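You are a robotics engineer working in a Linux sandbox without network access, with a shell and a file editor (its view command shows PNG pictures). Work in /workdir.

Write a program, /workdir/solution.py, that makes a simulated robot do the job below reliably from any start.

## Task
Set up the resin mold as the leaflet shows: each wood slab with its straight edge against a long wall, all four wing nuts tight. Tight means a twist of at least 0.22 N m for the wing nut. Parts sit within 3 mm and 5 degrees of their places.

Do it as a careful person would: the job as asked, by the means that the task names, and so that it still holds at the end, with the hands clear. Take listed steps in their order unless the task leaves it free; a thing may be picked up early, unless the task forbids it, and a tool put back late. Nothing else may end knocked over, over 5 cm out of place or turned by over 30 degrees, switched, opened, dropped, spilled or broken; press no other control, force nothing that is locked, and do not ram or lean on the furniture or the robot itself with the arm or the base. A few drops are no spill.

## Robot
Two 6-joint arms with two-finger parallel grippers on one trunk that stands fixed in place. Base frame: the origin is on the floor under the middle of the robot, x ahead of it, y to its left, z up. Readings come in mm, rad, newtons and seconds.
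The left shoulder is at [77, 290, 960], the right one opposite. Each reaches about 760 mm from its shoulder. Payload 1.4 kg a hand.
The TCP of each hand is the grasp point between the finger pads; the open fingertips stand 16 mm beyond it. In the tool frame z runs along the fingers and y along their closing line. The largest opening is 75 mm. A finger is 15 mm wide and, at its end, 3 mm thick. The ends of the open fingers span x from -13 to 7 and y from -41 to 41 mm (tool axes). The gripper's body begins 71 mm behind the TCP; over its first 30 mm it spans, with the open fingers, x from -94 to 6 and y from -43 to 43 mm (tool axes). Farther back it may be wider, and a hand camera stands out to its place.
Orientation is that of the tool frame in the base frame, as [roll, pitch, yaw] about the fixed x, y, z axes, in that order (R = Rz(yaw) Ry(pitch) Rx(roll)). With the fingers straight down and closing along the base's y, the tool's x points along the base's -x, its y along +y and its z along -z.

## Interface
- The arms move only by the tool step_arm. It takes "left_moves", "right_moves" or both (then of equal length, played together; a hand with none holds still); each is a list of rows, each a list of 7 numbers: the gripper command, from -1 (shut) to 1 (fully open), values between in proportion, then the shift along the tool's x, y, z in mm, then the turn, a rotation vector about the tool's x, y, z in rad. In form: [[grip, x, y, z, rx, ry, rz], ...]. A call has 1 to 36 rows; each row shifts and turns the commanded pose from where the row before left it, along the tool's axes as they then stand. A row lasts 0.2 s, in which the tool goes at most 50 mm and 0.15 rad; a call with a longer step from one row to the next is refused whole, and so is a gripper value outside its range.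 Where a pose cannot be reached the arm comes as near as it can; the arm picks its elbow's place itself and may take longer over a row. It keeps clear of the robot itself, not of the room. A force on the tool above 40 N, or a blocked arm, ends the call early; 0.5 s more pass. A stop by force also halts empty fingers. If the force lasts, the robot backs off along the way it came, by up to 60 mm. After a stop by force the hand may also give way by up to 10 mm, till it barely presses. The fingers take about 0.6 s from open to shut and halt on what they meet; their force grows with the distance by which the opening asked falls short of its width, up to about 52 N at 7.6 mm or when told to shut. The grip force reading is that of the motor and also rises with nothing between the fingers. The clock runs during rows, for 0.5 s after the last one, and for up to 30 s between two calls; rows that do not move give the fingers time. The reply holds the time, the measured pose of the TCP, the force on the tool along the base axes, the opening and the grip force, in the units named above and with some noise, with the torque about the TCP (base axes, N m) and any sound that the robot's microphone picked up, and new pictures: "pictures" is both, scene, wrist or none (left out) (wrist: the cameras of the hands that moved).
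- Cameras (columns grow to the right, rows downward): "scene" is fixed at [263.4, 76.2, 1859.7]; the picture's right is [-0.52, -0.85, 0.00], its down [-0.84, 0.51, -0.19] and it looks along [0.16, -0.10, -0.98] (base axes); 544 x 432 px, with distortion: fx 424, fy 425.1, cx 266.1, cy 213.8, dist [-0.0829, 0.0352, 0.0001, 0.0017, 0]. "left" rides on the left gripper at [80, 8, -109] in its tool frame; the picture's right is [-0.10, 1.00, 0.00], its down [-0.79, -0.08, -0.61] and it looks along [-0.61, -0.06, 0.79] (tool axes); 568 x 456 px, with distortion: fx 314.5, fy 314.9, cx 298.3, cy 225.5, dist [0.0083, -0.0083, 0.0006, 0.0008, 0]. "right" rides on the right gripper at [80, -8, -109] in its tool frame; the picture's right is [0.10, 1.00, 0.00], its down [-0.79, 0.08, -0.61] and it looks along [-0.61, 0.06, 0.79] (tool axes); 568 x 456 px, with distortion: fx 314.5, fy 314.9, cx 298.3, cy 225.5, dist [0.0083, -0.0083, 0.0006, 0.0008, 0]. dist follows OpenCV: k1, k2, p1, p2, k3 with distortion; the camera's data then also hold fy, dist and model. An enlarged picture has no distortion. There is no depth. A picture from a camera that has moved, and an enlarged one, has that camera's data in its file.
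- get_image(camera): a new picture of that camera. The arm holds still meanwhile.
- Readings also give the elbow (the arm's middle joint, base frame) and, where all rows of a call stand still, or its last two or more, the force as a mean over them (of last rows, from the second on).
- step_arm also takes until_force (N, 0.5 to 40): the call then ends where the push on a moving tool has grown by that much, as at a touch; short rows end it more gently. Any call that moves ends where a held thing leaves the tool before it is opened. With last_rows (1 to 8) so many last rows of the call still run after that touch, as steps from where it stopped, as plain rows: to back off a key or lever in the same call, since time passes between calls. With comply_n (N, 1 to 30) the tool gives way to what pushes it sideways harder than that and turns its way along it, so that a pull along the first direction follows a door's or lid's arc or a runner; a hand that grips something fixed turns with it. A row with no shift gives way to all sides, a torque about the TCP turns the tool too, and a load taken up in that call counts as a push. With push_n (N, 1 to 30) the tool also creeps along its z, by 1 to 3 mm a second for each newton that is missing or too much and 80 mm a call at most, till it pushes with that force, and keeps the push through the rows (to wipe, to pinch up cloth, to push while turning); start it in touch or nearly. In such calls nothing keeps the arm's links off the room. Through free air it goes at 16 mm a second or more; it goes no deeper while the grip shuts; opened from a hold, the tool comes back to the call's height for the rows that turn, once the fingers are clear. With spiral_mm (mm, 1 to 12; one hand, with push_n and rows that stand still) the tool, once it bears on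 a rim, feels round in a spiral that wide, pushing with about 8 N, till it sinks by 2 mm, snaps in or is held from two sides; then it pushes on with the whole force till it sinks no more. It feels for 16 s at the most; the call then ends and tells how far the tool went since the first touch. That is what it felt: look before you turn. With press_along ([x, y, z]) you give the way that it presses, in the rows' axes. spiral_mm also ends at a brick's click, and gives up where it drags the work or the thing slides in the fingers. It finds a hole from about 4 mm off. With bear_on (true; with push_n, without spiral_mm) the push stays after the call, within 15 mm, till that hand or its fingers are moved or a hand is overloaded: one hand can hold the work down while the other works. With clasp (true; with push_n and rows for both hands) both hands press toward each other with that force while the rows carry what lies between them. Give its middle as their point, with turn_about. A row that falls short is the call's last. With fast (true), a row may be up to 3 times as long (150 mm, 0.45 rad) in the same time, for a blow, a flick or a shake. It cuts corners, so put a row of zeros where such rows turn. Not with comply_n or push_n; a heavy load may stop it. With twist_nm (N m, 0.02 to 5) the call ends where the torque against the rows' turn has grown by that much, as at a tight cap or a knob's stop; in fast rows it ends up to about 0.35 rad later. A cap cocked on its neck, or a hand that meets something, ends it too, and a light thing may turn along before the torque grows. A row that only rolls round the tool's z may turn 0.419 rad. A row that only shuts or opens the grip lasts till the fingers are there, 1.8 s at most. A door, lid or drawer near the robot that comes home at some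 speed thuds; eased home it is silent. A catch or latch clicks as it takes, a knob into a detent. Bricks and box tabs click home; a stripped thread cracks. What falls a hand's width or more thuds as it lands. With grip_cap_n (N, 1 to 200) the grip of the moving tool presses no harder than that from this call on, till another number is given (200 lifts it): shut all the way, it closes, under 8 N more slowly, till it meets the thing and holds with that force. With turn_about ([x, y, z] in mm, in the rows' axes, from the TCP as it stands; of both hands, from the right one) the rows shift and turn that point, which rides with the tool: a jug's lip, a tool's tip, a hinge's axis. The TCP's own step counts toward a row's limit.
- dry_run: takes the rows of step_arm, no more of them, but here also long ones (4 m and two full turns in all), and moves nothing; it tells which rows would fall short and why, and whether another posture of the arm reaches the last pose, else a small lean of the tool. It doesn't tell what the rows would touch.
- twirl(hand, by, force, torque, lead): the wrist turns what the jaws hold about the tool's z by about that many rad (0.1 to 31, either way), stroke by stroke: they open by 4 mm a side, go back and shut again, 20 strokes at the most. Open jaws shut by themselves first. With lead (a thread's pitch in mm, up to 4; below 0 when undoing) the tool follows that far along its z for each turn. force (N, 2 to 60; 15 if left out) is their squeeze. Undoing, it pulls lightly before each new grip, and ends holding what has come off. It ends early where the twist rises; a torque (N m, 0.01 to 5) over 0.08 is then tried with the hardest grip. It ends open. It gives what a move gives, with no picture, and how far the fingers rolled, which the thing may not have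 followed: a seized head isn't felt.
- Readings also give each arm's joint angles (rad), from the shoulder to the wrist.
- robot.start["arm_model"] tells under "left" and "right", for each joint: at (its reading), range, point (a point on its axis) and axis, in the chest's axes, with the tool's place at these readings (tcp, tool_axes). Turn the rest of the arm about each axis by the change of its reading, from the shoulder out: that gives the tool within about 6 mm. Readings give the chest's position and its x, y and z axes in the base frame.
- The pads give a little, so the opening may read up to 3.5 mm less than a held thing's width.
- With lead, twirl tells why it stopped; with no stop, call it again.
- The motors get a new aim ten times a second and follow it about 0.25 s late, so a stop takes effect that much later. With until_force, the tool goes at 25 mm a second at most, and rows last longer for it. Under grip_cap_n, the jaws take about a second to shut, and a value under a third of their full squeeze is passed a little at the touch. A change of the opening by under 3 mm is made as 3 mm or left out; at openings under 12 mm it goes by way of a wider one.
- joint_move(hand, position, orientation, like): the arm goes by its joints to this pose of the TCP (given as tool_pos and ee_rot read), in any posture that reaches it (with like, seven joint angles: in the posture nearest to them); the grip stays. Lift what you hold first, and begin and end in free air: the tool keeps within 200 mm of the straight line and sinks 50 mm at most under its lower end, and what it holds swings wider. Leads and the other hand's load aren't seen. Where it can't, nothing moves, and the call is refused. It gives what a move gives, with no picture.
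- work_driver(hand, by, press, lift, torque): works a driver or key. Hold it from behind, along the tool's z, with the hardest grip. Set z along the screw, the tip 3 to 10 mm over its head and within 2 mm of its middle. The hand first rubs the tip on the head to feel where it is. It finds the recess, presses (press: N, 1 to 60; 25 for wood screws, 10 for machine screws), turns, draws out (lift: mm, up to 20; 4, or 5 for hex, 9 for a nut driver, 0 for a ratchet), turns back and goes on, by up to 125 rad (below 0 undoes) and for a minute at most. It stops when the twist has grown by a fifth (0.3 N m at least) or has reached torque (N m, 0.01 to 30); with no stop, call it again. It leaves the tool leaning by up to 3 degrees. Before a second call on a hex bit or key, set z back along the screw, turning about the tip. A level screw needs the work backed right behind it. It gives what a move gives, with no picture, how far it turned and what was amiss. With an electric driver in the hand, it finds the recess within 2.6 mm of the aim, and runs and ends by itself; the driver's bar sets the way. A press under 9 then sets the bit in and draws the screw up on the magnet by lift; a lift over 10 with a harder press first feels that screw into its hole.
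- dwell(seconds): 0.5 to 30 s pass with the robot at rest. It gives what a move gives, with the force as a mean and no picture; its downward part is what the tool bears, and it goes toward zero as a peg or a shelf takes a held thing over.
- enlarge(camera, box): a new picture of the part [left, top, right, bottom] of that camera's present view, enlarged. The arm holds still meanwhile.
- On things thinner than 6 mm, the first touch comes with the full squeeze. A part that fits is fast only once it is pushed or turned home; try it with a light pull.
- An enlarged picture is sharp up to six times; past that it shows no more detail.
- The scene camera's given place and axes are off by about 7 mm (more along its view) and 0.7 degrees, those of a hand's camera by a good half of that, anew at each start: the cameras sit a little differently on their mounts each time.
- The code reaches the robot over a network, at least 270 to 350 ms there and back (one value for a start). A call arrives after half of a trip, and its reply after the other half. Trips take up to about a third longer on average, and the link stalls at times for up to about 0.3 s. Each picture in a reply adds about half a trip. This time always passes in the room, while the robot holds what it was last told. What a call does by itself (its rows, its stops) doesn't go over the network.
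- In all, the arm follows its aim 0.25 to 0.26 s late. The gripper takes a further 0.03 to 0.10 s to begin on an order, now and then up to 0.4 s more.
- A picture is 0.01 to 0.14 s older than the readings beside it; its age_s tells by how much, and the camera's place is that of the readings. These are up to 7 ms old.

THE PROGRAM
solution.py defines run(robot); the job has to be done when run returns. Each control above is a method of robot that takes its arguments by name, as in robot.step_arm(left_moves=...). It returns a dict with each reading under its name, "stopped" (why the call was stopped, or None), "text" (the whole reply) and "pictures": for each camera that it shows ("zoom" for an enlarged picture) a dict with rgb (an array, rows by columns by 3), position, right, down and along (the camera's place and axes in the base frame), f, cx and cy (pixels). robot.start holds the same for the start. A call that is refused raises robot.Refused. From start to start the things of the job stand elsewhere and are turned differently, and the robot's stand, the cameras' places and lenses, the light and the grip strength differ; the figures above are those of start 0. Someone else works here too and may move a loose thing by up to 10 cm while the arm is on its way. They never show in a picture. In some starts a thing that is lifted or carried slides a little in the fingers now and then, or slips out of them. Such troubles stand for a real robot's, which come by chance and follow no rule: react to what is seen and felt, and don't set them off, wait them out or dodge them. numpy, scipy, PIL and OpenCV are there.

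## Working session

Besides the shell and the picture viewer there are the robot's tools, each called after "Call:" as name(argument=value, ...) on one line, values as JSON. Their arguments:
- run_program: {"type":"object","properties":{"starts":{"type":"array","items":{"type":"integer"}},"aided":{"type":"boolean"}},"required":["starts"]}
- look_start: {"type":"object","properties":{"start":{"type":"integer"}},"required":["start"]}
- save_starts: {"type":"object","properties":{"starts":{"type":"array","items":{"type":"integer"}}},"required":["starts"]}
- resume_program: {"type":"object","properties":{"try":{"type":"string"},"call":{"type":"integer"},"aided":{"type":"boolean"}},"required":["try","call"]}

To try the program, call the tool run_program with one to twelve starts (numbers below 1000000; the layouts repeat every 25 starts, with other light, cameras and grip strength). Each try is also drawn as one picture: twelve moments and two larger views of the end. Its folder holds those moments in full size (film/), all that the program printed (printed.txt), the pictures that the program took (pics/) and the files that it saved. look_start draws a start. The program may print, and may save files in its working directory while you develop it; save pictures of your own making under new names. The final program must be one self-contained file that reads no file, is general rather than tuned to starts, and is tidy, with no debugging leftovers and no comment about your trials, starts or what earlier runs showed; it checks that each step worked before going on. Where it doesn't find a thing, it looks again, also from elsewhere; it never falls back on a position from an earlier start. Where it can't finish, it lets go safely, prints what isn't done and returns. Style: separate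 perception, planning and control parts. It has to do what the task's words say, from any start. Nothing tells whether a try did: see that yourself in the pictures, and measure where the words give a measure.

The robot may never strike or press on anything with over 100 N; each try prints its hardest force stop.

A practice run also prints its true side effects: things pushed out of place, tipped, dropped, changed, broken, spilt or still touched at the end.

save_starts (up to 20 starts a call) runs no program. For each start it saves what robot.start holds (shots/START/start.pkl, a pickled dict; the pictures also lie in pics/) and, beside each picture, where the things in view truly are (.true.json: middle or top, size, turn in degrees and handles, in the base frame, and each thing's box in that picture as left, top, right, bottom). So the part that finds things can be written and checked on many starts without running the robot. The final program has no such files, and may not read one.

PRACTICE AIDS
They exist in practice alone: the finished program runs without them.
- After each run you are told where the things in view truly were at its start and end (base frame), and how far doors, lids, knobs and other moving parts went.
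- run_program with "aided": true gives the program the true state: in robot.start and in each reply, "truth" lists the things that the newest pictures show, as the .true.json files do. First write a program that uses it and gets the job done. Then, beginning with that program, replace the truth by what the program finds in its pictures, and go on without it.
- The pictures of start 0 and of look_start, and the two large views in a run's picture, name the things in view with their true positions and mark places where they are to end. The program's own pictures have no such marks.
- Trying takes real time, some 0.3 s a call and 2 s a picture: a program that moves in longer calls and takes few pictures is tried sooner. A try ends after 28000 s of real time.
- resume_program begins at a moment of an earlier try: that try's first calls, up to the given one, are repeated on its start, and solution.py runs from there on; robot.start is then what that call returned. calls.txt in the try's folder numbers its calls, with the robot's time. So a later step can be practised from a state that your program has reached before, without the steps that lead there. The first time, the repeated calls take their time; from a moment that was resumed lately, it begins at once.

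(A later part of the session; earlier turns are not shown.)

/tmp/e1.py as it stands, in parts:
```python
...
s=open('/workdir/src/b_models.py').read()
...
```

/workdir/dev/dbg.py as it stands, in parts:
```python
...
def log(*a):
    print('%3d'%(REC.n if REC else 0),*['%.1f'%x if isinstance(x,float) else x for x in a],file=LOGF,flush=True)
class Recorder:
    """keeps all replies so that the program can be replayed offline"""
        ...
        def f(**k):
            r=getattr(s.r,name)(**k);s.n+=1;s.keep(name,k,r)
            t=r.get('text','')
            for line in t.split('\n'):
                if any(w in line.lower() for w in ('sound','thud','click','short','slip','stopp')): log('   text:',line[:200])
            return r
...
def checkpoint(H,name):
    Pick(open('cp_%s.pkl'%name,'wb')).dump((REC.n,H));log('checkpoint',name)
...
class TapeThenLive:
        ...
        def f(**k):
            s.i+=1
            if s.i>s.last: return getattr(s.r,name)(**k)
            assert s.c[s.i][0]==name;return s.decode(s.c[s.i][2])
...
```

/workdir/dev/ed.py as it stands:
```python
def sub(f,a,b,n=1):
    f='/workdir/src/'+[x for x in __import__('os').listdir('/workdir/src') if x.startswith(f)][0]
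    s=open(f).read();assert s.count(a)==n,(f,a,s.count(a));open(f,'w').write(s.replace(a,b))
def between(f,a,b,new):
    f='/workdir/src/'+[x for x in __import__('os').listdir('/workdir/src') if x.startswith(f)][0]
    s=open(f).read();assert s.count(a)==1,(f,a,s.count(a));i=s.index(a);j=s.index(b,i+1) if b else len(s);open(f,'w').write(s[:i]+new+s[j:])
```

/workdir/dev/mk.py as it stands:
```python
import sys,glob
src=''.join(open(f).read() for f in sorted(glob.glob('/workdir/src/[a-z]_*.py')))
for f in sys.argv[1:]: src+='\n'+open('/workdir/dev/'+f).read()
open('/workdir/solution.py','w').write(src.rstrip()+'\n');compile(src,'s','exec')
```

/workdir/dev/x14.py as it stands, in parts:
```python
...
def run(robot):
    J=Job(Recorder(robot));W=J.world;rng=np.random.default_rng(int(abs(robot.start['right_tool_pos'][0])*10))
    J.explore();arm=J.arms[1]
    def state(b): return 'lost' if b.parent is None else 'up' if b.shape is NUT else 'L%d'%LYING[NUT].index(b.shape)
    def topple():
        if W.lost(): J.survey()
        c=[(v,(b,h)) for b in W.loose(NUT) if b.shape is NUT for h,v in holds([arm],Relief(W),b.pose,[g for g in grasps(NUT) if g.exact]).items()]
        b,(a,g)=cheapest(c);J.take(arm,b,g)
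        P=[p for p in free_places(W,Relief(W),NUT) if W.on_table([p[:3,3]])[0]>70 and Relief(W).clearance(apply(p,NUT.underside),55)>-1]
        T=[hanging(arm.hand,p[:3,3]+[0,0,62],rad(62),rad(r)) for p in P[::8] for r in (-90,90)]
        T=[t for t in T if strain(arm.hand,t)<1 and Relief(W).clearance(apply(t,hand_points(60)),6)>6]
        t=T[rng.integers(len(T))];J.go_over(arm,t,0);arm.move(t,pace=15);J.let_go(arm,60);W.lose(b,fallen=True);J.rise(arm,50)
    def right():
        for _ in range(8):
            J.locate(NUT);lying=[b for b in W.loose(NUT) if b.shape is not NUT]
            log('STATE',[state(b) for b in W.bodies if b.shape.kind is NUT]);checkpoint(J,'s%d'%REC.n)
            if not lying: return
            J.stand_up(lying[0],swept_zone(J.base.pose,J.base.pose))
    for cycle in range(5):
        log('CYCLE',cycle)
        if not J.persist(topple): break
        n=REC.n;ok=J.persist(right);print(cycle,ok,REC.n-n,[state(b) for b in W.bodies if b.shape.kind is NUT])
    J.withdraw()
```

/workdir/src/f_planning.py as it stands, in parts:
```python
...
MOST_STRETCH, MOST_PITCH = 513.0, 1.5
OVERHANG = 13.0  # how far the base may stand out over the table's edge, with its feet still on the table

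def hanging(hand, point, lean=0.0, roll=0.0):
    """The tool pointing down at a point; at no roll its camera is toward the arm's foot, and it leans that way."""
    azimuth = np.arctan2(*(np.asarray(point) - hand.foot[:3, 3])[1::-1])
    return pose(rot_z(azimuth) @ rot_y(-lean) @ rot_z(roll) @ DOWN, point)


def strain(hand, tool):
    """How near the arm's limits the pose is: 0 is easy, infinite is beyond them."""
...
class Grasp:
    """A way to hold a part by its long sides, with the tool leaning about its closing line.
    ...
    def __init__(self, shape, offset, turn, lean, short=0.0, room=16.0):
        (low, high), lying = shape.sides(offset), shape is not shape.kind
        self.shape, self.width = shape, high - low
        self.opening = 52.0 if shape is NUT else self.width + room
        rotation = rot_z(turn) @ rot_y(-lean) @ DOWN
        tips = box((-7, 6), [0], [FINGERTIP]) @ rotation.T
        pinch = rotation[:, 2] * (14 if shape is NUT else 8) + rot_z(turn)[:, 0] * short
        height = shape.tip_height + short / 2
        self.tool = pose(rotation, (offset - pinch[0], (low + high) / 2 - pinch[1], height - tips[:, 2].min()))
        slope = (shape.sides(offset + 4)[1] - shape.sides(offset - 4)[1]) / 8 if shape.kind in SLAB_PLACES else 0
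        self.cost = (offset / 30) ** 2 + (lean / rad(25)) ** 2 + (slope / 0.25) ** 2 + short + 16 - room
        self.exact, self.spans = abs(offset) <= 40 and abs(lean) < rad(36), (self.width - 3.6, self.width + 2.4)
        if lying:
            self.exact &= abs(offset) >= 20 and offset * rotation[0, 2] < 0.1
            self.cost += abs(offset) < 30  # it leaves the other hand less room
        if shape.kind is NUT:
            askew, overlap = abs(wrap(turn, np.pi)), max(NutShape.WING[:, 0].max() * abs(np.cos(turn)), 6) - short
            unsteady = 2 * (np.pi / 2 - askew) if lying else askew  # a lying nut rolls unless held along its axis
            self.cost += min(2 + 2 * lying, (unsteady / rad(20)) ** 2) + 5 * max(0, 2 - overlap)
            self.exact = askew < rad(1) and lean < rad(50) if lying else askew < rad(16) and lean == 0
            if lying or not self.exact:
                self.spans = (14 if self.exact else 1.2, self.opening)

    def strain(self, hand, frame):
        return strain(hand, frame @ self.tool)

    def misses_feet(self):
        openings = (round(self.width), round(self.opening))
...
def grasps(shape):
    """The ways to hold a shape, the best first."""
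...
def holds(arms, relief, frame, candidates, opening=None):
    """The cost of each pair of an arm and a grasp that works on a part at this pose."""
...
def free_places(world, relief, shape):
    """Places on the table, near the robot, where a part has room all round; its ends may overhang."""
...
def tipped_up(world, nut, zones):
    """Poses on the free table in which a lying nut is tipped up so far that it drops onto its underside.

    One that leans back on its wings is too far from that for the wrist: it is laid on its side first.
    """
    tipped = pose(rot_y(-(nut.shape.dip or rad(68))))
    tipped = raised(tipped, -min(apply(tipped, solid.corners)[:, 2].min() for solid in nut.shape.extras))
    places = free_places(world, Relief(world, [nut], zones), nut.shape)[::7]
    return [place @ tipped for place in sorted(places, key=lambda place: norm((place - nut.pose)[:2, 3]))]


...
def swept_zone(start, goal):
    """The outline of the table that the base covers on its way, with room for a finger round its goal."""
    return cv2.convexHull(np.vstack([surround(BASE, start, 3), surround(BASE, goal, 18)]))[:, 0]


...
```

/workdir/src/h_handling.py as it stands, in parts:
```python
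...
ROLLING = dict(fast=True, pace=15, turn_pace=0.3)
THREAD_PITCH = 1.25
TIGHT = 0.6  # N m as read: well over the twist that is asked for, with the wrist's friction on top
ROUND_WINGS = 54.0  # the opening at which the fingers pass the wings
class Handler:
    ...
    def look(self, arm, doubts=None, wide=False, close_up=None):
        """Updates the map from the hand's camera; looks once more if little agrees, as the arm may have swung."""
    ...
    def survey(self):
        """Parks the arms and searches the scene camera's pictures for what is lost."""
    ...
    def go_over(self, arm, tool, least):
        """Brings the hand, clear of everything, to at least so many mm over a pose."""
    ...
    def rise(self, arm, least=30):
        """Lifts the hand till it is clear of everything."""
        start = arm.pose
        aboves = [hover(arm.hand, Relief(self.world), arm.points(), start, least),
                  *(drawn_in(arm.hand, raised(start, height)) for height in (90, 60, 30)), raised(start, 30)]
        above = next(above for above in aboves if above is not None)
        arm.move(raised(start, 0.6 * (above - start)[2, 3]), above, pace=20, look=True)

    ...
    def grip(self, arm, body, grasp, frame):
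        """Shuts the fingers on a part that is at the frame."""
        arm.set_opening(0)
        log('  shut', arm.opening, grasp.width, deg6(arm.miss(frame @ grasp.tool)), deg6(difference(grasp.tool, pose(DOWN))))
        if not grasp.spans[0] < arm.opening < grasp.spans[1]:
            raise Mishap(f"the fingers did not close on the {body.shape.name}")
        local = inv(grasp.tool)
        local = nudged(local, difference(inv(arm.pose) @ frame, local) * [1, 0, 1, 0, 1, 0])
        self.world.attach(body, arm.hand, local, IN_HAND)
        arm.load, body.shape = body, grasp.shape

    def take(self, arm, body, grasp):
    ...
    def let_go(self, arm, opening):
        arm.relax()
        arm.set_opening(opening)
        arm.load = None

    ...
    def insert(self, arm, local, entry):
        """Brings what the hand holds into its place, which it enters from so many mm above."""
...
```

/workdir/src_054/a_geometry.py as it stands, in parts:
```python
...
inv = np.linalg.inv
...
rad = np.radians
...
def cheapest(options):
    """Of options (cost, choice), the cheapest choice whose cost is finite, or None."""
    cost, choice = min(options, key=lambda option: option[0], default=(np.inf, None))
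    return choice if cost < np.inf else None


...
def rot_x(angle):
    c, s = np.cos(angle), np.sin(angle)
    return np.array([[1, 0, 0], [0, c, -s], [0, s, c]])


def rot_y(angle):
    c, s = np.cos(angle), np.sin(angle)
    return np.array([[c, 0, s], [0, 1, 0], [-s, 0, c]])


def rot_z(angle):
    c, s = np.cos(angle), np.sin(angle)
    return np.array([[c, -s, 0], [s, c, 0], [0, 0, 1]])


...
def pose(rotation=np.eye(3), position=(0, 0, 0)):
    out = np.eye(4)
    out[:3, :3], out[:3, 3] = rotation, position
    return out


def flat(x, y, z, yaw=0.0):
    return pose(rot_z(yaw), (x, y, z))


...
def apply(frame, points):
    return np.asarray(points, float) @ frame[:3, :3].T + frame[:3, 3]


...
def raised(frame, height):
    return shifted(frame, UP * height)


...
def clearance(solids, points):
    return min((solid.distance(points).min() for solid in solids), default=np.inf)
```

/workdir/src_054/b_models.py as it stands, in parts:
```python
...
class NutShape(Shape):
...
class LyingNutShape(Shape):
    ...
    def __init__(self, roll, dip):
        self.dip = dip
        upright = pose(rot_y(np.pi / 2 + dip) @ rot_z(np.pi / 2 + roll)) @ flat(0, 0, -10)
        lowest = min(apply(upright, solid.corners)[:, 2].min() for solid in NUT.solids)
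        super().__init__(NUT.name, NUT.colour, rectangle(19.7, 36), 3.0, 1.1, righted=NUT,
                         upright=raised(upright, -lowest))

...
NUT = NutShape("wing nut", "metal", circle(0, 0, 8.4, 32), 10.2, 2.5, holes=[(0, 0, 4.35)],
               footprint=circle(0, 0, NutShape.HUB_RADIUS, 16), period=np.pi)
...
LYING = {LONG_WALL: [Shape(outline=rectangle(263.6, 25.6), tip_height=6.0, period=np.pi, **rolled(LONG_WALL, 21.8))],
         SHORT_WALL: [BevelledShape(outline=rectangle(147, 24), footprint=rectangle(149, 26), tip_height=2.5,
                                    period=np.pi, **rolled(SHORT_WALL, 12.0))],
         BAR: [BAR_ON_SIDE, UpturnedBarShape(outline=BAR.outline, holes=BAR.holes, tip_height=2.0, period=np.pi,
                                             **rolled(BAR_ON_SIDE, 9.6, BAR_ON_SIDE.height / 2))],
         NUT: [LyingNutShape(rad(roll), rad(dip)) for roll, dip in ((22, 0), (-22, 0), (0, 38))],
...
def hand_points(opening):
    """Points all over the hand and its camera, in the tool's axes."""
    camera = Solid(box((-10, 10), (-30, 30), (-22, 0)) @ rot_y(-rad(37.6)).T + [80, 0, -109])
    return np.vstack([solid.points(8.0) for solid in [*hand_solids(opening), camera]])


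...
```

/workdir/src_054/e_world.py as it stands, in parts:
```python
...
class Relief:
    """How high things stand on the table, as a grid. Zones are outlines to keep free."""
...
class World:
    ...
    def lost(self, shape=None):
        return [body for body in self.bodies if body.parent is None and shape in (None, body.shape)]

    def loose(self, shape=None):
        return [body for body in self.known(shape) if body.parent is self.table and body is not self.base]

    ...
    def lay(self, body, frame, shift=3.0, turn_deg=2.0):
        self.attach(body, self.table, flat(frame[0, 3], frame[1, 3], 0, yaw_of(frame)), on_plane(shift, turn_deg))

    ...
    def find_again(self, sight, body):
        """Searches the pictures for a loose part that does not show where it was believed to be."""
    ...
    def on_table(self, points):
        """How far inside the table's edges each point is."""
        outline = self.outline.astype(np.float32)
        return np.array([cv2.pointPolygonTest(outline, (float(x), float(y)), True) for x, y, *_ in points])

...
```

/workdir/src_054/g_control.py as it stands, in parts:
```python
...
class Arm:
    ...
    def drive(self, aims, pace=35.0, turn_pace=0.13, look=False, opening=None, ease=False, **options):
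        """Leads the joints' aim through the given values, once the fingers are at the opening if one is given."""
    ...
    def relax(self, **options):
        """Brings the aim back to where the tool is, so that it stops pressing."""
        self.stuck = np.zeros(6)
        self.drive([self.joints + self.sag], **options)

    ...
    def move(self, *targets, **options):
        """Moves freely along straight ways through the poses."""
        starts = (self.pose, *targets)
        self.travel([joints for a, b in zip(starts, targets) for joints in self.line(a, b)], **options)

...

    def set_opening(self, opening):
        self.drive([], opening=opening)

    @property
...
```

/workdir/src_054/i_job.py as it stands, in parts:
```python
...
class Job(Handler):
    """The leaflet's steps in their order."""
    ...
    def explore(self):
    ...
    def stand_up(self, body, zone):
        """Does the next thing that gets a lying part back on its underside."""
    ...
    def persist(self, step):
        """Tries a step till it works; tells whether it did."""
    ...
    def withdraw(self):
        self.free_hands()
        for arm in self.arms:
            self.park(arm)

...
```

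Call:
run_program(starts=[171,159,163,168], aided=false)

```text
start 171: the program ran to its end; ended at 1069 s after 327 calls; force stops 0; side effects: none; picture: runs/055_start171/film.png
truly, at the start (base frame, mm): long mold wall middle [441.0, 406.0, 753.0], turned -2.0 degrees; short mold wall middle [274.0, 337.0, 753.0], turned -1.0 degrees; walnut slab middle [383.0, -36.0, 749.0], turned 9.0 degrees; clamp bar middle [368.0, 497.0, 749.0], turned -87.0 degrees; long mold wall middle [455.0, 447.0, 753.0], turned 0.0 degrees; short mold wall middle [311.0, 99.0, 753.0], turned -158.0 degrees; maple slab middle [392.0, -127.0, 749.0], turned -5.0 degrees; clamp bar middle [452.0, 633.0, 749.0], turned 59.0 degrees; wing nut middle [314.0, -275.0, 750.0], turned 5.0 degrees; wing nut middle [373.0, -260.0, 750.0], turned -111.0 degrees; wing nut middle [527.0, -239.0, 750.0], turned 47.0 degrees; wing nut middle [561.0, -84.0, 750.0], turned -103.0 degrees; mold base middle [470.0, 200.0, 772.0], turned -90.0 degrees; mold leaflet middle [714.0, 222.0, 873.0], turned -90.0 degrees
truly, at the end (base frame, mm): long mold wall middle [441.0, 406.0, 753.0], turned -2.0 degrees; short mold wall middle [274.0, 337.0, 753.0], turned -1.0 degrees; walnut slab middle [383.0, -36.0, 749.0], turned 9.0 degrees; clamp bar middle [368.0, 497.0, 749.0], turned -87.0 degrees; long mold wall middle [455.0, 447.0, 753.0], turned 0.0 degrees; short mold wall middle [311.0, 99.0, 753.0], turned -158.0 degrees; maple slab middle [392.0, -127.0, 749.0], turned -5.0 degrees; clamp bar middle [452.0, 633.0, 749.0], turned 59.0 degrees; wing nut middle [314.0, -275.0, 750.0], turned 5.0 degrees; wing nut middle [585.0, -282.0, 750.0], turned 60.0 degrees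; wing nut middle [527.0, -239.0, 750.0], turned 47.0 degrees; wing nut middle [561.0, -84.0, 750.0], turned -103.0 degrees
0 True 34 ['up', 'up', 'up', 'up']
1 True 6 ['up', 'up', 'up', 'up']
2 True 33 ['up', 'up', 'up', 'up']
3 True 112 ['up', 'up', 'up', 'up']
4 True 63 ['up', 'up', 'up', 'up']

start 159: the program ran to its end; ended at 1585 s after 347 calls; force stops 0; side effects: river nut2 on the floor; picture: runs/055_start159/film.png
truly, at the start (base frame, mm): long mold wall middle [565.0, 259.0, 753.0], turned 2.0 degrees; short mold wall middle [387.0, 249.0, 753.0], turned 7.0 degrees; walnut slab middle [490.0, -152.0, 749.0], turned 5.0 degrees; clamp bar middle [461.0, 549.0, 749.0], turned -99.0 degrees; long mold wall middle [609.0, 315.0, 753.0], turned 3.0 degrees; short mold wall middle [373.0, 73.0, 753.0], turned -11.0 degrees; maple slab middle [612.0, -244.0, 749.0], turned 1.0 degrees; clamp bar middle [617.0, 412.0, 749.0], turned -121.0 degrees; wing nut middle [397.0, -333.0, 750.0], turned 25.0 degrees; wing nut middle [563.0, -307.0, 750.0], turned 160.0 degrees; wing nut middle [509.0, -408.0, 750.0], turned 56.0 degrees; wing nut middle [617.0, -415.0, 750.0], turned 107.0 degrees; mold base middle [570.0, 50.0, 772.0], turned -90.0 degrees
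truly, at the end (base frame, mm): long mold wall middle [565.0, 259.0, 753.0], turned 2.0 degrees; short mold wall middle [387.0, 249.0, 753.0], turned 7.0 degrees; walnut slab middle [490.0, -152.0, 749.0], turned 5.0 degrees; clamp bar middle [461.0, 549.0, 749.0], turned -99.0 degrees; long mold wall middle [609.0, 315.0, 753.0], turned 3.0 degrees; short mold wall middle [373.0, 73.0, 753.0], turned -11.0 degrees; maple slab middle [612.0, -244.0, 749.0], turned 1.0 degrees; clamp bar middle [617.0, 412.0, 749.0], turned -121.0 degrees; wing nut middle [469.0, -305.0, 750.0], turned 90.0 degrees; wing nut middle [563.0, -307.0, 750.0], turned 160.0 degrees; wing nut middle [277.0, -985.0, 8.0], turned 158.0 degrees; wing nut middle [617.0, -415.0, 750.0], turned 107.0 degrees
0 True 5 ['up', 'up', 'up', 'up']
1 True 42 ['up', 'up', 'up', 'up']
2 True 72 ['up', 'up', 'up', 'lost']
3 True 23 ['up', 'up', 'up', 'up']
4 True 112 ['up', 'up', 'lost', 'up']

start 163: the program ran to its end; ended at 583 s after 173 calls; force stops 0; side effects: none; picture: runs/055_start163/film.png
truly, at the start (base frame, mm): long mold wall middle [498.0, 396.0, 753.0], turned -5.0 degrees; short mold wall middle [372.0, 280.0, 753.0], turned 7.0 degrees; walnut slab middle [527.0, -14.0, 749.0], turned -1.0 degrees; clamp bar middle [407.0, 540.0, 749.0], turned 91.0 degrees; long mold wall middle [533.0, 471.0, 753.0], turned 3.0 degrees; short mold wall middle [382.0, 54.0, 753.0], turned 4.0 degrees; maple slab middle [544.0, -100.0, 749.0], turned 4.0 degrees; clamp bar middle [468.0, 600.0, 749.0], turned 79.0 degrees; wing nut middle [358.0, -194.0, 750.0], turned 20.0 degrees; wing nut middle [508.0, -201.0, 750.0], turned 116.0 degrees; wing nut middle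 [494.0, -291.0, 750.0], turned -34.0 degrees; wing nut middle [570.0, -256.0, 750.0], turned -116.0 degrees; mold base middle [520.0, 200.0, 772.0], turned -90.0 degrees
truly, at the end (base frame, mm): long mold wall middle [498.0, 396.0, 753.0], turned -5.0 degrees; short mold wall middle [372.0, 280.0, 753.0], turned 7.0 degrees; walnut slab middle [527.0, -14.0, 749.0], turned -1.0 degrees; clamp bar middle [407.0, 540.0, 749.0], turned 91.0 degrees; long mold wall middle [533.0, 471.0, 753.0], turned 3.0 degrees; short mold wall middle [382.0, 54.0, 753.0], turned 4.0 degrees; maple slab middle [544.0, -100.0, 749.0], turned 4.0 degrees; clamp bar middle [468.0, 600.0, 749.0], turned 79.0 degrees; wing nut middle [379.0, -120.0, 750.0], turned 46.0 degrees; wing nut middle [508.0, -201.0, 750.0], turned 116.0 degrees; wing nut middle [533.0, -245.0, 750.0], turned -98.0 degrees; wing nut middle [570.0, -256.0, 750.0], turned -116.0 degrees
0 True 6 ['up', 'up', 'up', 'up']
1 True 37 ['up', 'up', 'up', 'up']
2 True 40 ['up', 'up', 'up', 'up']
3 True 6 ['up', 'up', 'up', 'up']
4 True 6 ['up', 'up', 'up', 'up']

start 168: the program ran to its end; ended at 928 s after 286 calls; force stops 0; side effects: none; picture: runs/055_start168/film.png
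truly, at the start (base frame, mm): long mold wall middle [515.0, 264.0, 753.0], turned 16.0 degrees; short mold wall middle [403.0, 126.0, 753.0], turned 7.0 degrees; walnut slab middle [559.0, -138.0, 749.0], turned -4.0 degrees; clamp bar middle [504.0, 527.0, 749.0], turned 71.0 degrees; long mold wall middle [534.0, 345.0, 753.0], turned 1.0 degrees; short mold wall middle [399.0, -57.0, 753.0], turned -1.0 degrees; maple slab middle [553.0, -231.0, 749.0], turned 5.0 degrees; clamp bar middle [605.0, 411.0, 749.0], turned -97.0 degrees; wing nut middle [407.0, -313.0, 750.0], turned -80.0 degrees; wing nut middle [492.0, -424.0, 750.0], turned 150.0 degrees; wing nut middle [557.0, -401.0, 750.0], turned -148.0 degrees; wing nut middle [566.0, -335.0, 750.0], turned -63.0 degrees; mold base middle [570.0, 50.0, 772.0], turned -90.0 degrees
truly, at the end (base frame, mm): long mold wall middle [515.0, 264.0, 753.0], turned 16.0 degrees; short mold wall middle [403.0, 126.0, 753.0], turned 7.0 degrees; walnut slab middle [559.0, -138.0, 749.0], turned -4.0 degrees; clamp bar middle [504.0, 527.0, 749.0], turned 71.0 degrees; long mold wall middle [534.0, 345.0, 753.0], turned 1.0 degrees; short mold wall middle [399.0, -57.0, 753.0], turned -1.0 degrees; maple slab middle [553.0, -231.0, 749.0], turned 5.0 degrees; clamp bar middle [605.0, 411.0, 749.0], turned -97.0 degrees; wing nut middle [523.0, -312.0, 750.0], turned 75.0 degrees; wing nut middle [425.0, -364.0, 750.0], turned -91.0 degrees; wing nut middle [557.0, -401.0, 750.0], turned -148.0 degrees; wing nut middle [566.0, -335.0, 750.0], turned -63.0 degrees
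0 True 20 ['up', 'up', 'up', 'up']
1 True 84 ['up', 'up', 'up', 'up']
2 True 36 ['up', 'up', 'up', 'up']
3 True 34 ['up', 'up', 'up', 'up']
4 True 25 ['up', 'up', 'up', 'up']
```

```bash
cd /workdir; cp dev/final_048.py solution.py; for s in 171 159 163 168; do echo "== $s"; grep -E "CYCLE|STATE|plan |shut|MISHAP|ALERT|text:|Trace" runs/055_start$s/log.txt | cut -c1-140 | awk '/CYCLE/{skip=1} /STATE/{skip=0} !skip||/CYCLE|MISHAP/' | sed "s/wing nut //; s/'//g"; done
```

```text
== 171
 20 CYCLE 0
 38 STATE [L0, up, up, up]
 38 plan right False 8.9 [ 443.7 -194.4] [ 446. -215.]
 43   shut 13.8 36.0 [ 0.4  0.5  0.2 -0.  -0.2 -0. ] [ -4.    0.   17.1  -0.   -0.  -90. ]
 51 STATE [L0, up, up, up]
 51 plan right True 5.8 [ 444.1 -215.6] [ 446. -215.]
 57   shut 2.8 36.0 [ 0.7  0.2  0.6 -0.1 -0.1  0. ] [ 4.   0.  18.6  0.  22.   0. ]
 57 MISHAP the fingers did not close on the wing nut
 66 STATE [up, up, up, up]
 66 CYCLE 1
 83 STATE [up, up, up, up]
 83 CYCLE 2
102 STATE [L0, up, up, up]
102 plan right False 10.8 [ 506.7 -210.9] [ 446. -215.]
107   shut 14.5 36.0 [ 1.4  1.4  0.4  0.2 -0.3  0.1] [-4.   0.  17.1  0.   0.  90. ]
115 STATE [L0, up, up, up]
115 plan right True 7.6 [ 441.8 -210.6] [ 446. -240.]
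121   shut 15.6 36.0 [ 1.9 -0.   1.  -0.  -0.2  0.2] [  6.1  -0.   17.2  61.6  -0.  169.2]
129 STATE [up, up, up, up]
129 CYCLE 3
146 STATE [L2, up, up, up]
146 plan right True 5.4 [ 550.9 -190.6] [ 534. -190.]
154   shut 36.7 36.0 [ 2.   0.   1.4  0.  -0.5 -0. ] [  3.1  -0.   18.1  23.5  -0.  178.5]
162 STATE [L1, up, up, up]
162 plan right False 13.1 [ 530.5 -196.4] [ 446. -215.]
169   shut 14.0 36.0 [-1.6 -0.   0.6  0.2  0.1 -0.3] [-0.2  0.  17.1  0.   0.  30. ]
177 STATE [L1, up, up, up]
177 plan right False 8.8 [ 449.9 -215.5] [ 446. -215.]
182   shut 14.2 36.0 [ 0.3 -0.5  1.3 -0.  -0.  -0.2] [ -4.    0.   17.1  -0.   -0.  -90. ]
190 STATE [L1, up, up, up]
190 plan right False 8.8 [ 439.9 -213.2] [ 446. -215.]
195   shut 14.4 36.0 [ 0.  -0.4  1.4  0.1  0.1  0. ] [ -4.    0.   17.1  -0.   -0.  -90. ]
206 STATE [L2, up, up, up]
206 plan right True 5.0 [ 447.9 -207.7] [ 446. -215.]
215   shut 36.7 36.0 [-0.  -0.3  1.6 -0.1 -0.2  0.2] [ 1.   0.  17.1  0.   0.   0. ]
223 STATE [L0, up, up, up]
223 plan right False 10.6 [ 444.7 -222.4] [ 446. -215.]
228   shut 14.2 36.0 [ 2.1 -0.1  0.7  0.1 -0.4  0. ] [ -4.    0.   17.1  -0.   -0.  -90. ]
237 STATE [L0, up, up, up]
237 plan right True 7.6 [ 449.6 -214. ] [ 446. -240.]
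243   shut 2.9 36.0 [ 0.2 -0.8  1.  -0.1 -0.2 -0.6] [  6.1  -0.   17.2  61.6  -0.  169.2]
243 MISHAP the fingers did not close on the wing nut
252 STATE [up, up, up, up]
252 CYCLE 4
270 STATE [L1, up, up, up]
270 plan right False 10.7 [ 571.2 -172.1] [ 556. -290.]
275   shut 11.0 36.0 [-1.3  0.3 -0.4 -0.1  0.4 -0.1] [ -4.    4.   18.  -23.5 -23.5 -87.8]
283 STATE [L1, up, up, up]
283 plan right True 5.8 [ 554.9 -290.6] [ 578. -290.]
289   shut 0.0 36.0 [ 0.4 -0.3  2.1  0.2 -0.2 -0.3] [ 4.   0.  18.6  0.  22.   0. ]
289 MISHAP the fingers did not close on the wing nut
298 STATE [L1, up, up, up]
298 plan right False 11.6 [ 582.2 -340.7] [ 556. -315.]
304   shut 10.8 36.0 [ 2.   0.5 -2.5 -0.3 -0.6 -0.1] [ -4.   -2.1  18.1  11.8 -11.8  89.4]
312 STATE [L1, up, up, up]
312 plan right True 7.6 [ 554.8 -315.1] [ 534. -315.]
318   shut 0.0 36.0 [ 1.7  0.8  2.1  0.  -0.4  0.1] [  6.1  -0.   17.2  61.6  -0.  169.2]
318 MISHAP the fingers did not close on the wing nut
327 STATE [up, up, up, up]
== 159
 19 CYCLE 0
 24 MISHAP the is not where it was
 43 STATE [up, up, up, up]
 43 CYCLE 1
 63 STATE [up, up, up, L2]
 63 plan right True 5.4 [ 431.5 -387.6] [ 430. -365.]
 69   shut 36.7 36.0 [-0.  -0.4  0.8 -0.2  0.1  0. ] [  3.1  -0.   18.1  23.5  -0.  178.5]
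 71    text: stopped in row 7 (right hand): the held thing left the tool; the commanded pose is now the measured one
 71 MISHAP the right arm was stopped: stopped in row 7 (right hand): the held thing left the tool; the commanded pose is now the measured on
 72   ALERT dropped [ 429.7 -380.4  771.1]
 80 STATE [up, up, up, L0]
 80 plan right True 5.8 [ 470.3 -354.3] [ 474. -365.]
 86   shut 34.7 36.0 [ 1.   1.  -0.4  0.5 -0.2 -0.4] [ 4.   0.  18.6  0.  22.   0. ]
 87    text: stopped in row 3 (right hand): the held thing left the tool; the commanded pose is now the measured one
 87 MISHAP the right arm was stopped: stopped in row 3 (right hand): the held thing left the tool; the commanded pose is now the measured on
 88   ALERT dropped [ 469.1 -355.7  750.1]
 96 STATE [up, up, up, up]
 96 CYCLE 2
112 STATE [up, up, up, L2]
112 plan right True 5.4 [ 453.8 -405.3] [ 452. -415.]
119   shut 36.7 36.0 [-0.6  0.7  0.5 -0.   0.1  0.2] [  3.1  -0.   18.1  23.5  -0.  178.5]
130 STATE [up, up, up, L0]
130 plan right True 7.8 [ 450.9 -421.3] [ 452. -415.]
136   shut 9.4 36.0 [ 0.2 -1.1  0.5  0.1 -0.   0.1] [ 4.   0.  18.6  0.  22.   0. ]
136 MISHAP the fingers did not close on the wing nut
144 STATE [up, up, up, L0]
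144 plan right True 9.8 [ 456.8 -438.7] [ 452. -440.]
150    text: heard: thud
150   shut 0.0 36.0 [-0.  -0.2  0.5 -0.1  0.1 -0.2] [ 4.   0.  18.6  0.  22.   0. ]
150 MISHAP the fingers did not close on the wing nut
179 STATE [up, up, up, lost]
179 CYCLE 3
219 STATE [up, up, up, up]
219 CYCLE 4
257 STATE [up, up, lost, L2]
257 plan right True 5.4 [ 483.4 -351.5] [ 474. -340.]
264   shut 36.7 36.0 [-0.2 -0.2  0.3 -0.1  0.  -0.5] [  3.1  -0.   18.1  23.5  -0.  178.5]
275 STATE [up, up, L1, L1]
308 STATE [up, up, lost, L1]
308 plan right True 5.8 [ 475.4 -331.8] [ 474. -340.]
314   shut 2.7 36.0 [-0.2  0.3  0.5  0.4 -0.2  0.2] [ 4.   0.  18.6  0.  22.   0. ]
314 MISHAP the fingers did not close on the wing nut
343 STATE [up, up, lost, up]
== 163
 20 CYCLE 0
 39 STATE [up, up, up, up]
 39 CYCLE 1
 57 STATE [up, L0, up, up]
 57 plan right True 5.8 [ 425.7 -245.2] [ 436. -240.]
 64   shut 9.4 36.0 [ 1.3  0.3 -0.7  0.  -0.4  0.1] [ 4.   0.  18.6  0.  22.   0. ]
 64 MISHAP the fingers did not close on the wing nut
 73 STATE [up, L0, up, up]
 73 plan right True 7.6 [ 441.1 -248.4] [ 436. -240.]
 80   shut 18.3 36.0 [ 0.5  0.  -0.   0.1 -0.2 -0.1] [  6.1  -0.   17.2  61.6  -0.  169.2]
 88 STATE [up, up, up, up]
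 88 CYCLE 2
105 STATE [up, L1, up, up]
105 plan right True 5.8 [ 453.5 -173.5] [ 458. -190.]
111   shut 0.0 36.0 [ 0.2 -0.8  0.6 -0.1 -0.3  0.2] [ 4.   0.  18.6  0.  22.   0. ]
111 MISHAP the fingers did not close on the wing nut
120 STATE [up, L1, up, up]
120 plan right True 7.6 [ 438.2 -199.1] [ 436. -190.]
128   shut 15.8 36.0 [ 1.5  1.5  0.4  0.3 -0.2  0.3] [  6.1  -0.   17.2  61.6  -0.  169.2]
139 STATE [up, up, up, up]
139 CYCLE 3
156 STATE [up, up, up, up]
156 CYCLE 4
173 STATE [up, up, up, up]
== 168
 19 CYCLE 0
 51 STATE [up, up, up, up]
 51 CYCLE 1
 53 MISHAP the is not where it was
 72 STATE [L2, up, up, L1]
 72 plan right True 5.0 [ 484.6 -350.2] [ 492. -340.]
 79   shut 36.8 36.0 [ 0.8  1.1  0.2 -0.1 -0.5  0.1] [ 1.   0.  17.1  0.   0.   0. ]
 87 STATE [L2, up, up, L1]
 87 plan right True 5.0 [ 496.4 -344.1] [ 492. -340.]
 94   shut 36.8 36.0 [ 1.1  0.2  0.6  0.  -0.2 -0.2] [ 1.   0.  17.1  0.   0.   0. ]
102 STATE [L0, up, up, L1]
102 plan right False 8.8 [ 487.1 -343. ] [ 492. -340.]
109   shut 14.0 36.0 [ 2.1 -1.3  0.2 -0.  -0.3 -0.3] [ -4.    0.   17.1  -0.   -0.  -90. ]
117 STATE [L0, up, up, L1]
117 plan right True 5.8 [ 489.2 -339.1] [ 492. -340.]
123   shut 35.6 36.0 [ 0.2 -0.4  0.5  0.1 -0.2  0. ] [ 4.   0.  18.6  0.  22.   0. ]
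125    text: stopped in row 1 (right hand): the held thing left the tool; the commanded pose is now the measured one
125 MISHAP the right arm was stopped: stopped in row 1 (right hand): the held thing left the tool; the commanded pose is now the measured on
126   ALERT dropped [ 482.5 -347.4  777.6]
134 STATE [up, up, up, L1]
134 plan right True 7.6 [ 420.6 -417.7] [ 404. -415.]
140   shut 36.0 36.0 [ 0.7 -0.4  0.7  0.  -0.1 -0.2] [  6.1  -0.   17.2  61.6  -0.  169.2]
151 STATE [up, up, up, up]
151 CYCLE 2
167 STATE [L0, up, up, up]
167 plan right True 7.6 [ 474.5 -335.4] [ 470. -340.]
173   shut 35.6 36.0 [ 1.5 -0.2  1.1 -0.1 -0.4  0.1] [  6.1  -0.   17.2  61.6  -0.  169.2]
174    text: stopped in row 5 (right hand): the held thing left the tool; the commanded pose is now the measured one
174 MISHAP the right arm was stopped: stopped in row 5 (right hand): the held thing left the tool; the commanded pose is now the measured on
175   ALERT dropped [ 476.1 -335.1  760.4]
183 STATE [up, up, up, L0]
183 plan right True 8.5 [ 476.3 -323.7] [ 470. -315.]
189   shut 0.2 36.0 [0.7 0.8 0.5 0.  0.2 0.3] [  6.9  -0.   16.4  71.8  -0.  165.1]
189 MISHAP the fingers did not close on the wing nut
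190    text: stopped in row 1 (right hand): the held thing left the tool; the commanded pose is now the measured one
190 MISHAP the right arm was stopped: stopped in row 1 (right hand): the held thing left the tool; the commanded pose is now the measured on
198 STATE [up, up, up, up]
198 CYCLE 3
215 STATE [L0, up, up, up]
215 plan right False 8.9 [ 458.3 -352.6] [ 448. -365.]
221   shut 14.6 36.0 [ 0.7 -0.2  0.1  0.1 -0.2  0. ] [-4.   0.  17.1  0.   0.  90. ]
229 STATE [L0, up, up, up]
229 plan right True 5.8 [ 439.2 -367.1] [ 448. -365.]
236   shut 35.8 36.0 [-0.   0.1  0.4  0.1 -0.1  0.1] [ 4.   0.  18.6  0.  22.   0. ]
244 STATE [up, up, up, up]
244 CYCLE 4
262 STATE [L1, up, up, up]
262 plan right True 7.6 [ 424.5 -352.1] [ 426. -365.]
270   shut 35.6 36.0 [ 0.6  0.1  0.4 -0.1  0.4  0.1] [  6.1  -0.   17.2  61.6  -0.  169.2]
282 STATE [up, up, up, up]
```

```bash
cd /workdir; python - <<'E'
import sys; sys.path.insert(0,'dev')
from ed import *
sub('b_',"        self.dip = dip\n","        self.roll, self.dip = roll, dip\n")
sub('f_',"""                self.spans = (14 if self.exact else 1.2, self.opening)
""","""                self.spans = (14 if self.exact else 1.2, self.opening)
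            if lying and self.exact:
                bank, axis = shape.roll * BANK, flat(0, 0, NutShape.HUB_RADIUS)
                lift = (self.opening / 2 + 3) * abs(np.tan(bank))
                self.tool = axis @ pose(rot_x(bank)) @ inv(axis) @ raised(self.tool, lift)
""")
sub('f_',"""OVERHANG = 13.0""","""BANK = 0.5
OVERHANG = 13.0""")
sub('f_',"""    tipped = pose(rot_y(-(nut.shape.dip or rad(68))))
""","""    tipped = pose(rot_y(-(nut.shape.dip or rad(68))) @ rot_x(-nut.shape.roll * BANK))
""")
sub('g_',"""    def set_opening(self, opening):
        self.drive([], opening=opening)
""","""    def set_opening(self, opening, **options):
        self.drive([], opening=opening, **options)
""")
sub('h_',"""        arm.set_opening(0)
        log('  shut'""","""        arm.set_opening(0, grip_cap_n=GENTLE if body.shape in LYING[NUT] else UNCAPPED)
        log('  shut'""")
sub('h_',"""        arm.relax()
        arm.set_opening(opening)
""","""        arm.relax()
        arm.set_opening(opening, grip_cap_n=UNCAPPED)
""")
sub('h_',"""THREAD_PITCH = 1.25
""","""GENTLE, UNCAPPED = 5, 200  # N; a hard grip would shoot a lying nut away
THREAD_PITCH = 1.25
""")
E
cat > dev/x15.py <<'E'
# lay a nut on its side, then stand it up; again and again, in several variants
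VARIANTS=[(0,5),(0.5,5),(0.8,5),(0.5,12)]
def run(robot):
    global BANK,GENTLE
    J=Job(Recorder(robot));W=J.world;rng=np.random.default_rng(int(abs(robot.start['right_tool_pos'][0])*10))
    J.explore();arm=J.arms[1]
    def state(b): return 'lost' if b.parent is None else 'up' if b.shape is NUT else 'L%d'%LYING[NUT].index(b.shape)
    def topple():
        if W.lost(): J.survey()
        if any(b.shape is not NUT for b in W.loose(NUT)): return
        G=[Grasp(NUT,0,rad(t),rad(-22)) for t in (90,270)]
        for g in G: g.tool=raised(g.tool,5)
        c=[(v,(b,h)) for b in W.loose(NUT) if b.shape is NUT for h,v in holds([arm],Relief(W),b.pose,G).items()]
        b,(a,g)=cheapest(c);J.take(arm,b,g);R=Relief(W)
        P=[p for p in free_places(W,R,NUT) if W.on_table([p[:3,3]])[0]>70 and R.clearance(apply(p,NUT.underside),55)>-1]
        T=[hanging(arm.hand,p[:3,3],rad(48),0) for p in P[::8]]
        T=[pose(rot_z(rad(r))@t[:3,:3],t[:3,3]) for t in T for r in (-25,0,25)]
        pts=np.vstack([hand_points(52)]+[apply(b.state,s.corners) for s in NUT.solids])
        T=[raised(t,W.level+3-apply(t,pts)[:,2].min()) for t in T]
        T=[t for t in T if strain(arm.hand,t)<1 and R.clearance(apply(t,hand_points(52)),6)>2]
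        t=T[rng.integers(len(T))];J.go_over(arm,t,20);arm.move(t,pace=10);f=b.pose;J.let_go(arm,52);b.fallen=True;W.lay(b,f,4,5);J.rise(arm,50)
        sight=J.look(arm,close_up=f[:3,3])
        if b.parent is not None: W.find_again(sight,b)
        if b.parent is None: J.survey()
    def right():
        for _ in range(5):
            if W.lost(): J.survey()
            lying=[b for b in W.loose(NUT) if b.shape is not NUT]
            log('STATE',[state(b) for b in W.bodies if b.shape.kind is NUT]);checkpoint(J,'s%d'%REC.n)
            if not lying: return
            J.stand_up(lying[0],swept_zone(J.base.pose,J.base.pose))
    for cycle in range(8):
        BANK,GENTLE=VARIANTS[cycle%len(VARIANTS)];grasps.cache_clear()
        log('CYCLE',cycle,BANK,GENTLE)
        if not J.persist(topple): break
        n=REC.n;ok=J.persist(right);print(cycle,BANK,GENTLE,ok,REC.n-n,*[state(b) for b in W.bodies if b.shape.kind is NUT])
    J.withdraw()
E
cat > dev/nl.sh <<'E'
#!/bin/bash
for r in "$@"; do echo "== $r"; grep -E "CYCLE|STATE|plan |shut|MISHAP|ALERT|text:|Trace|Error" /workdir/runs/$r/log.txt | cut -c1-120 | awk '/CYCLE/{skip=1} /STATE/{skip=0} !skip||/CYCLE|MISHAP|Error/' | grep -v "text: stopped" | sed "s/wing nut //; s/'//g; s/  */ /g; s/\[ /[/g"; done
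E
python dev/mk.py dbg.py x15.py
```

```text
(no output)
```

Call:
run_program(starts=[171,163], aided=false)

```text
start 171: the program ran to its end; ended at 1013 s after 375 calls; force stops 0; side effects: none; picture: runs/056_start171/film.png
truly, at the start (base frame, mm): long mold wall middle [441.0, 406.0, 753.0], turned -2.0 degrees; short mold wall middle [274.0, 337.0, 753.0], turned -1.0 degrees; walnut slab middle [383.0, -36.0, 749.0], turned 9.0 degrees; clamp bar middle [368.0, 497.0, 749.0], turned -87.0 degrees; long mold wall middle [455.0, 447.0, 753.0], turned 0.0 degrees; short mold wall middle [311.0, 99.0, 753.0], turned -158.0 degrees; maple slab middle [392.0, -127.0, 749.0], turned -5.0 degrees; clamp bar middle [452.0, 633.0, 749.0], turned 59.0 degrees; wing nut middle [314.0, -275.0, 750.0], turned 5.0 degrees; wing nut middle [373.0, -260.0, 750.0], turned -111.0 degrees; wing nut middle [527.0, -239.0, 750.0], turned 47.0 degrees; wing nut middle [561.0, -84.0, 750.0], turned -103.0 degrees; mold base middle [470.0, 200.0, 772.0], turned -90.0 degrees; mold leaflet middle [714.0, 222.0, 873.0], turned -90.0 degrees
truly, at the end (base frame, mm): long mold wall middle [441.0, 406.0, 753.0], turned -2.0 degrees; short mold wall middle [274.0, 337.0, 753.0], turned -1.0 degrees; walnut slab middle [383.0, -36.0, 749.0], turned 9.0 degrees; clamp bar middle [368.0, 497.0, 749.0], turned -87.0 degrees; long mold wall middle [455.0, 447.0, 753.0], turned 0.0 degrees; short mold wall middle [311.0, 99.0, 753.0], turned -158.0 degrees; maple slab middle [392.0, -127.0, 749.0], turned -5.0 degrees; clamp bar middle [452.0, 633.0, 749.0], turned 59.0 degrees; wing nut middle [518.0, -337.0, 750.0], turned -77.0 degrees; wing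 nut middle [353.0, 570.0, 750.0], turned -135.0 degrees; wing nut middle [527.0, -239.0, 750.0], turned 47.0 degrees; wing nut middle [561.0, -84.0, 750.0], turned -103.0 degrees
0 0 5 True 17 up up up up
1 0.5 5 True 37 up up up up
2 0.8 5 True 16 up up up up
3 0.5 12 True 29 up up up up
4 0 5 True 32 up up up up
5 0.5 5 True 16 up up up up
6 0.8 5 True 35 up up up up

start 163: the program ran to its end; ended at 1198 s after 415 calls; force stops 0; side effects: none; picture: runs/056_start163/film.png
truly, at the start (base frame, mm): long mold wall middle [498.0, 396.0, 753.0], turned -5.0 degrees; short mold wall middle [372.0, 280.0, 753.0], turned 7.0 degrees; walnut slab middle [527.0, -14.0, 749.0], turned -1.0 degrees; clamp bar middle [407.0, 540.0, 749.0], turned 91.0 degrees; long mold wall middle [533.0, 471.0, 753.0], turned 3.0 degrees; short mold wall middle [382.0, 54.0, 753.0], turned 4.0 degrees; maple slab middle [544.0, -100.0, 749.0], turned 4.0 degrees; clamp bar middle [468.0, 600.0, 749.0], turned 79.0 degrees; wing nut middle [358.0, -194.0, 750.0], turned 20.0 degrees; wing nut middle [508.0, -201.0, 750.0], turned 116.0 degrees; wing nut middle [494.0, -291.0, 750.0], turned -34.0 degrees; wing nut middle [570.0, -256.0, 750.0], turned -116.0 degrees; mold base middle [520.0, 200.0, 772.0], turned -90.0 degrees
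truly, at the end (base frame, mm): long mold wall middle [498.0, 396.0, 753.0], turned -5.0 degrees; short mold wall middle [372.0, 280.0, 753.0], turned 7.0 degrees; walnut slab middle [527.0, -14.0, 749.0], turned -1.0 degrees; clamp bar middle [407.0, 540.0, 749.0], turned 91.0 degrees; long mold wall middle [533.0, 471.0, 753.0], turned 3.0 degrees; short mold wall middle [382.0, 54.0, 753.0], turned 4.0 degrees; maple slab middle [544.0, -100.0, 749.0], turned 4.0 degrees; clamp bar middle [468.0, 600.0, 749.0], turned 79.0 degrees; wing nut middle [380.0, -263.0, 750.0], turned 8.0 degrees; wing nut middle [508.0, -201.0, 750.0], turned 116.0 degrees; wing nut middle [494.0, -291.0, 750.0], turned -34.0 degrees; wing nut middle [570.0, -256.0, 750.0], turned -116.0 degrees
0 0 5 True 27 up up up up
1 0.5 5 True 35 up up up up
2 0.8 5 True 32 up up up up
3 0.5 12 True 31 up up up up
4 0 5 True 45 up up up up
5 0.5 5 True 37 up up up up
6 0.8 5 True 32 up up up up
7 0.5 12 True 31 up up up up
```

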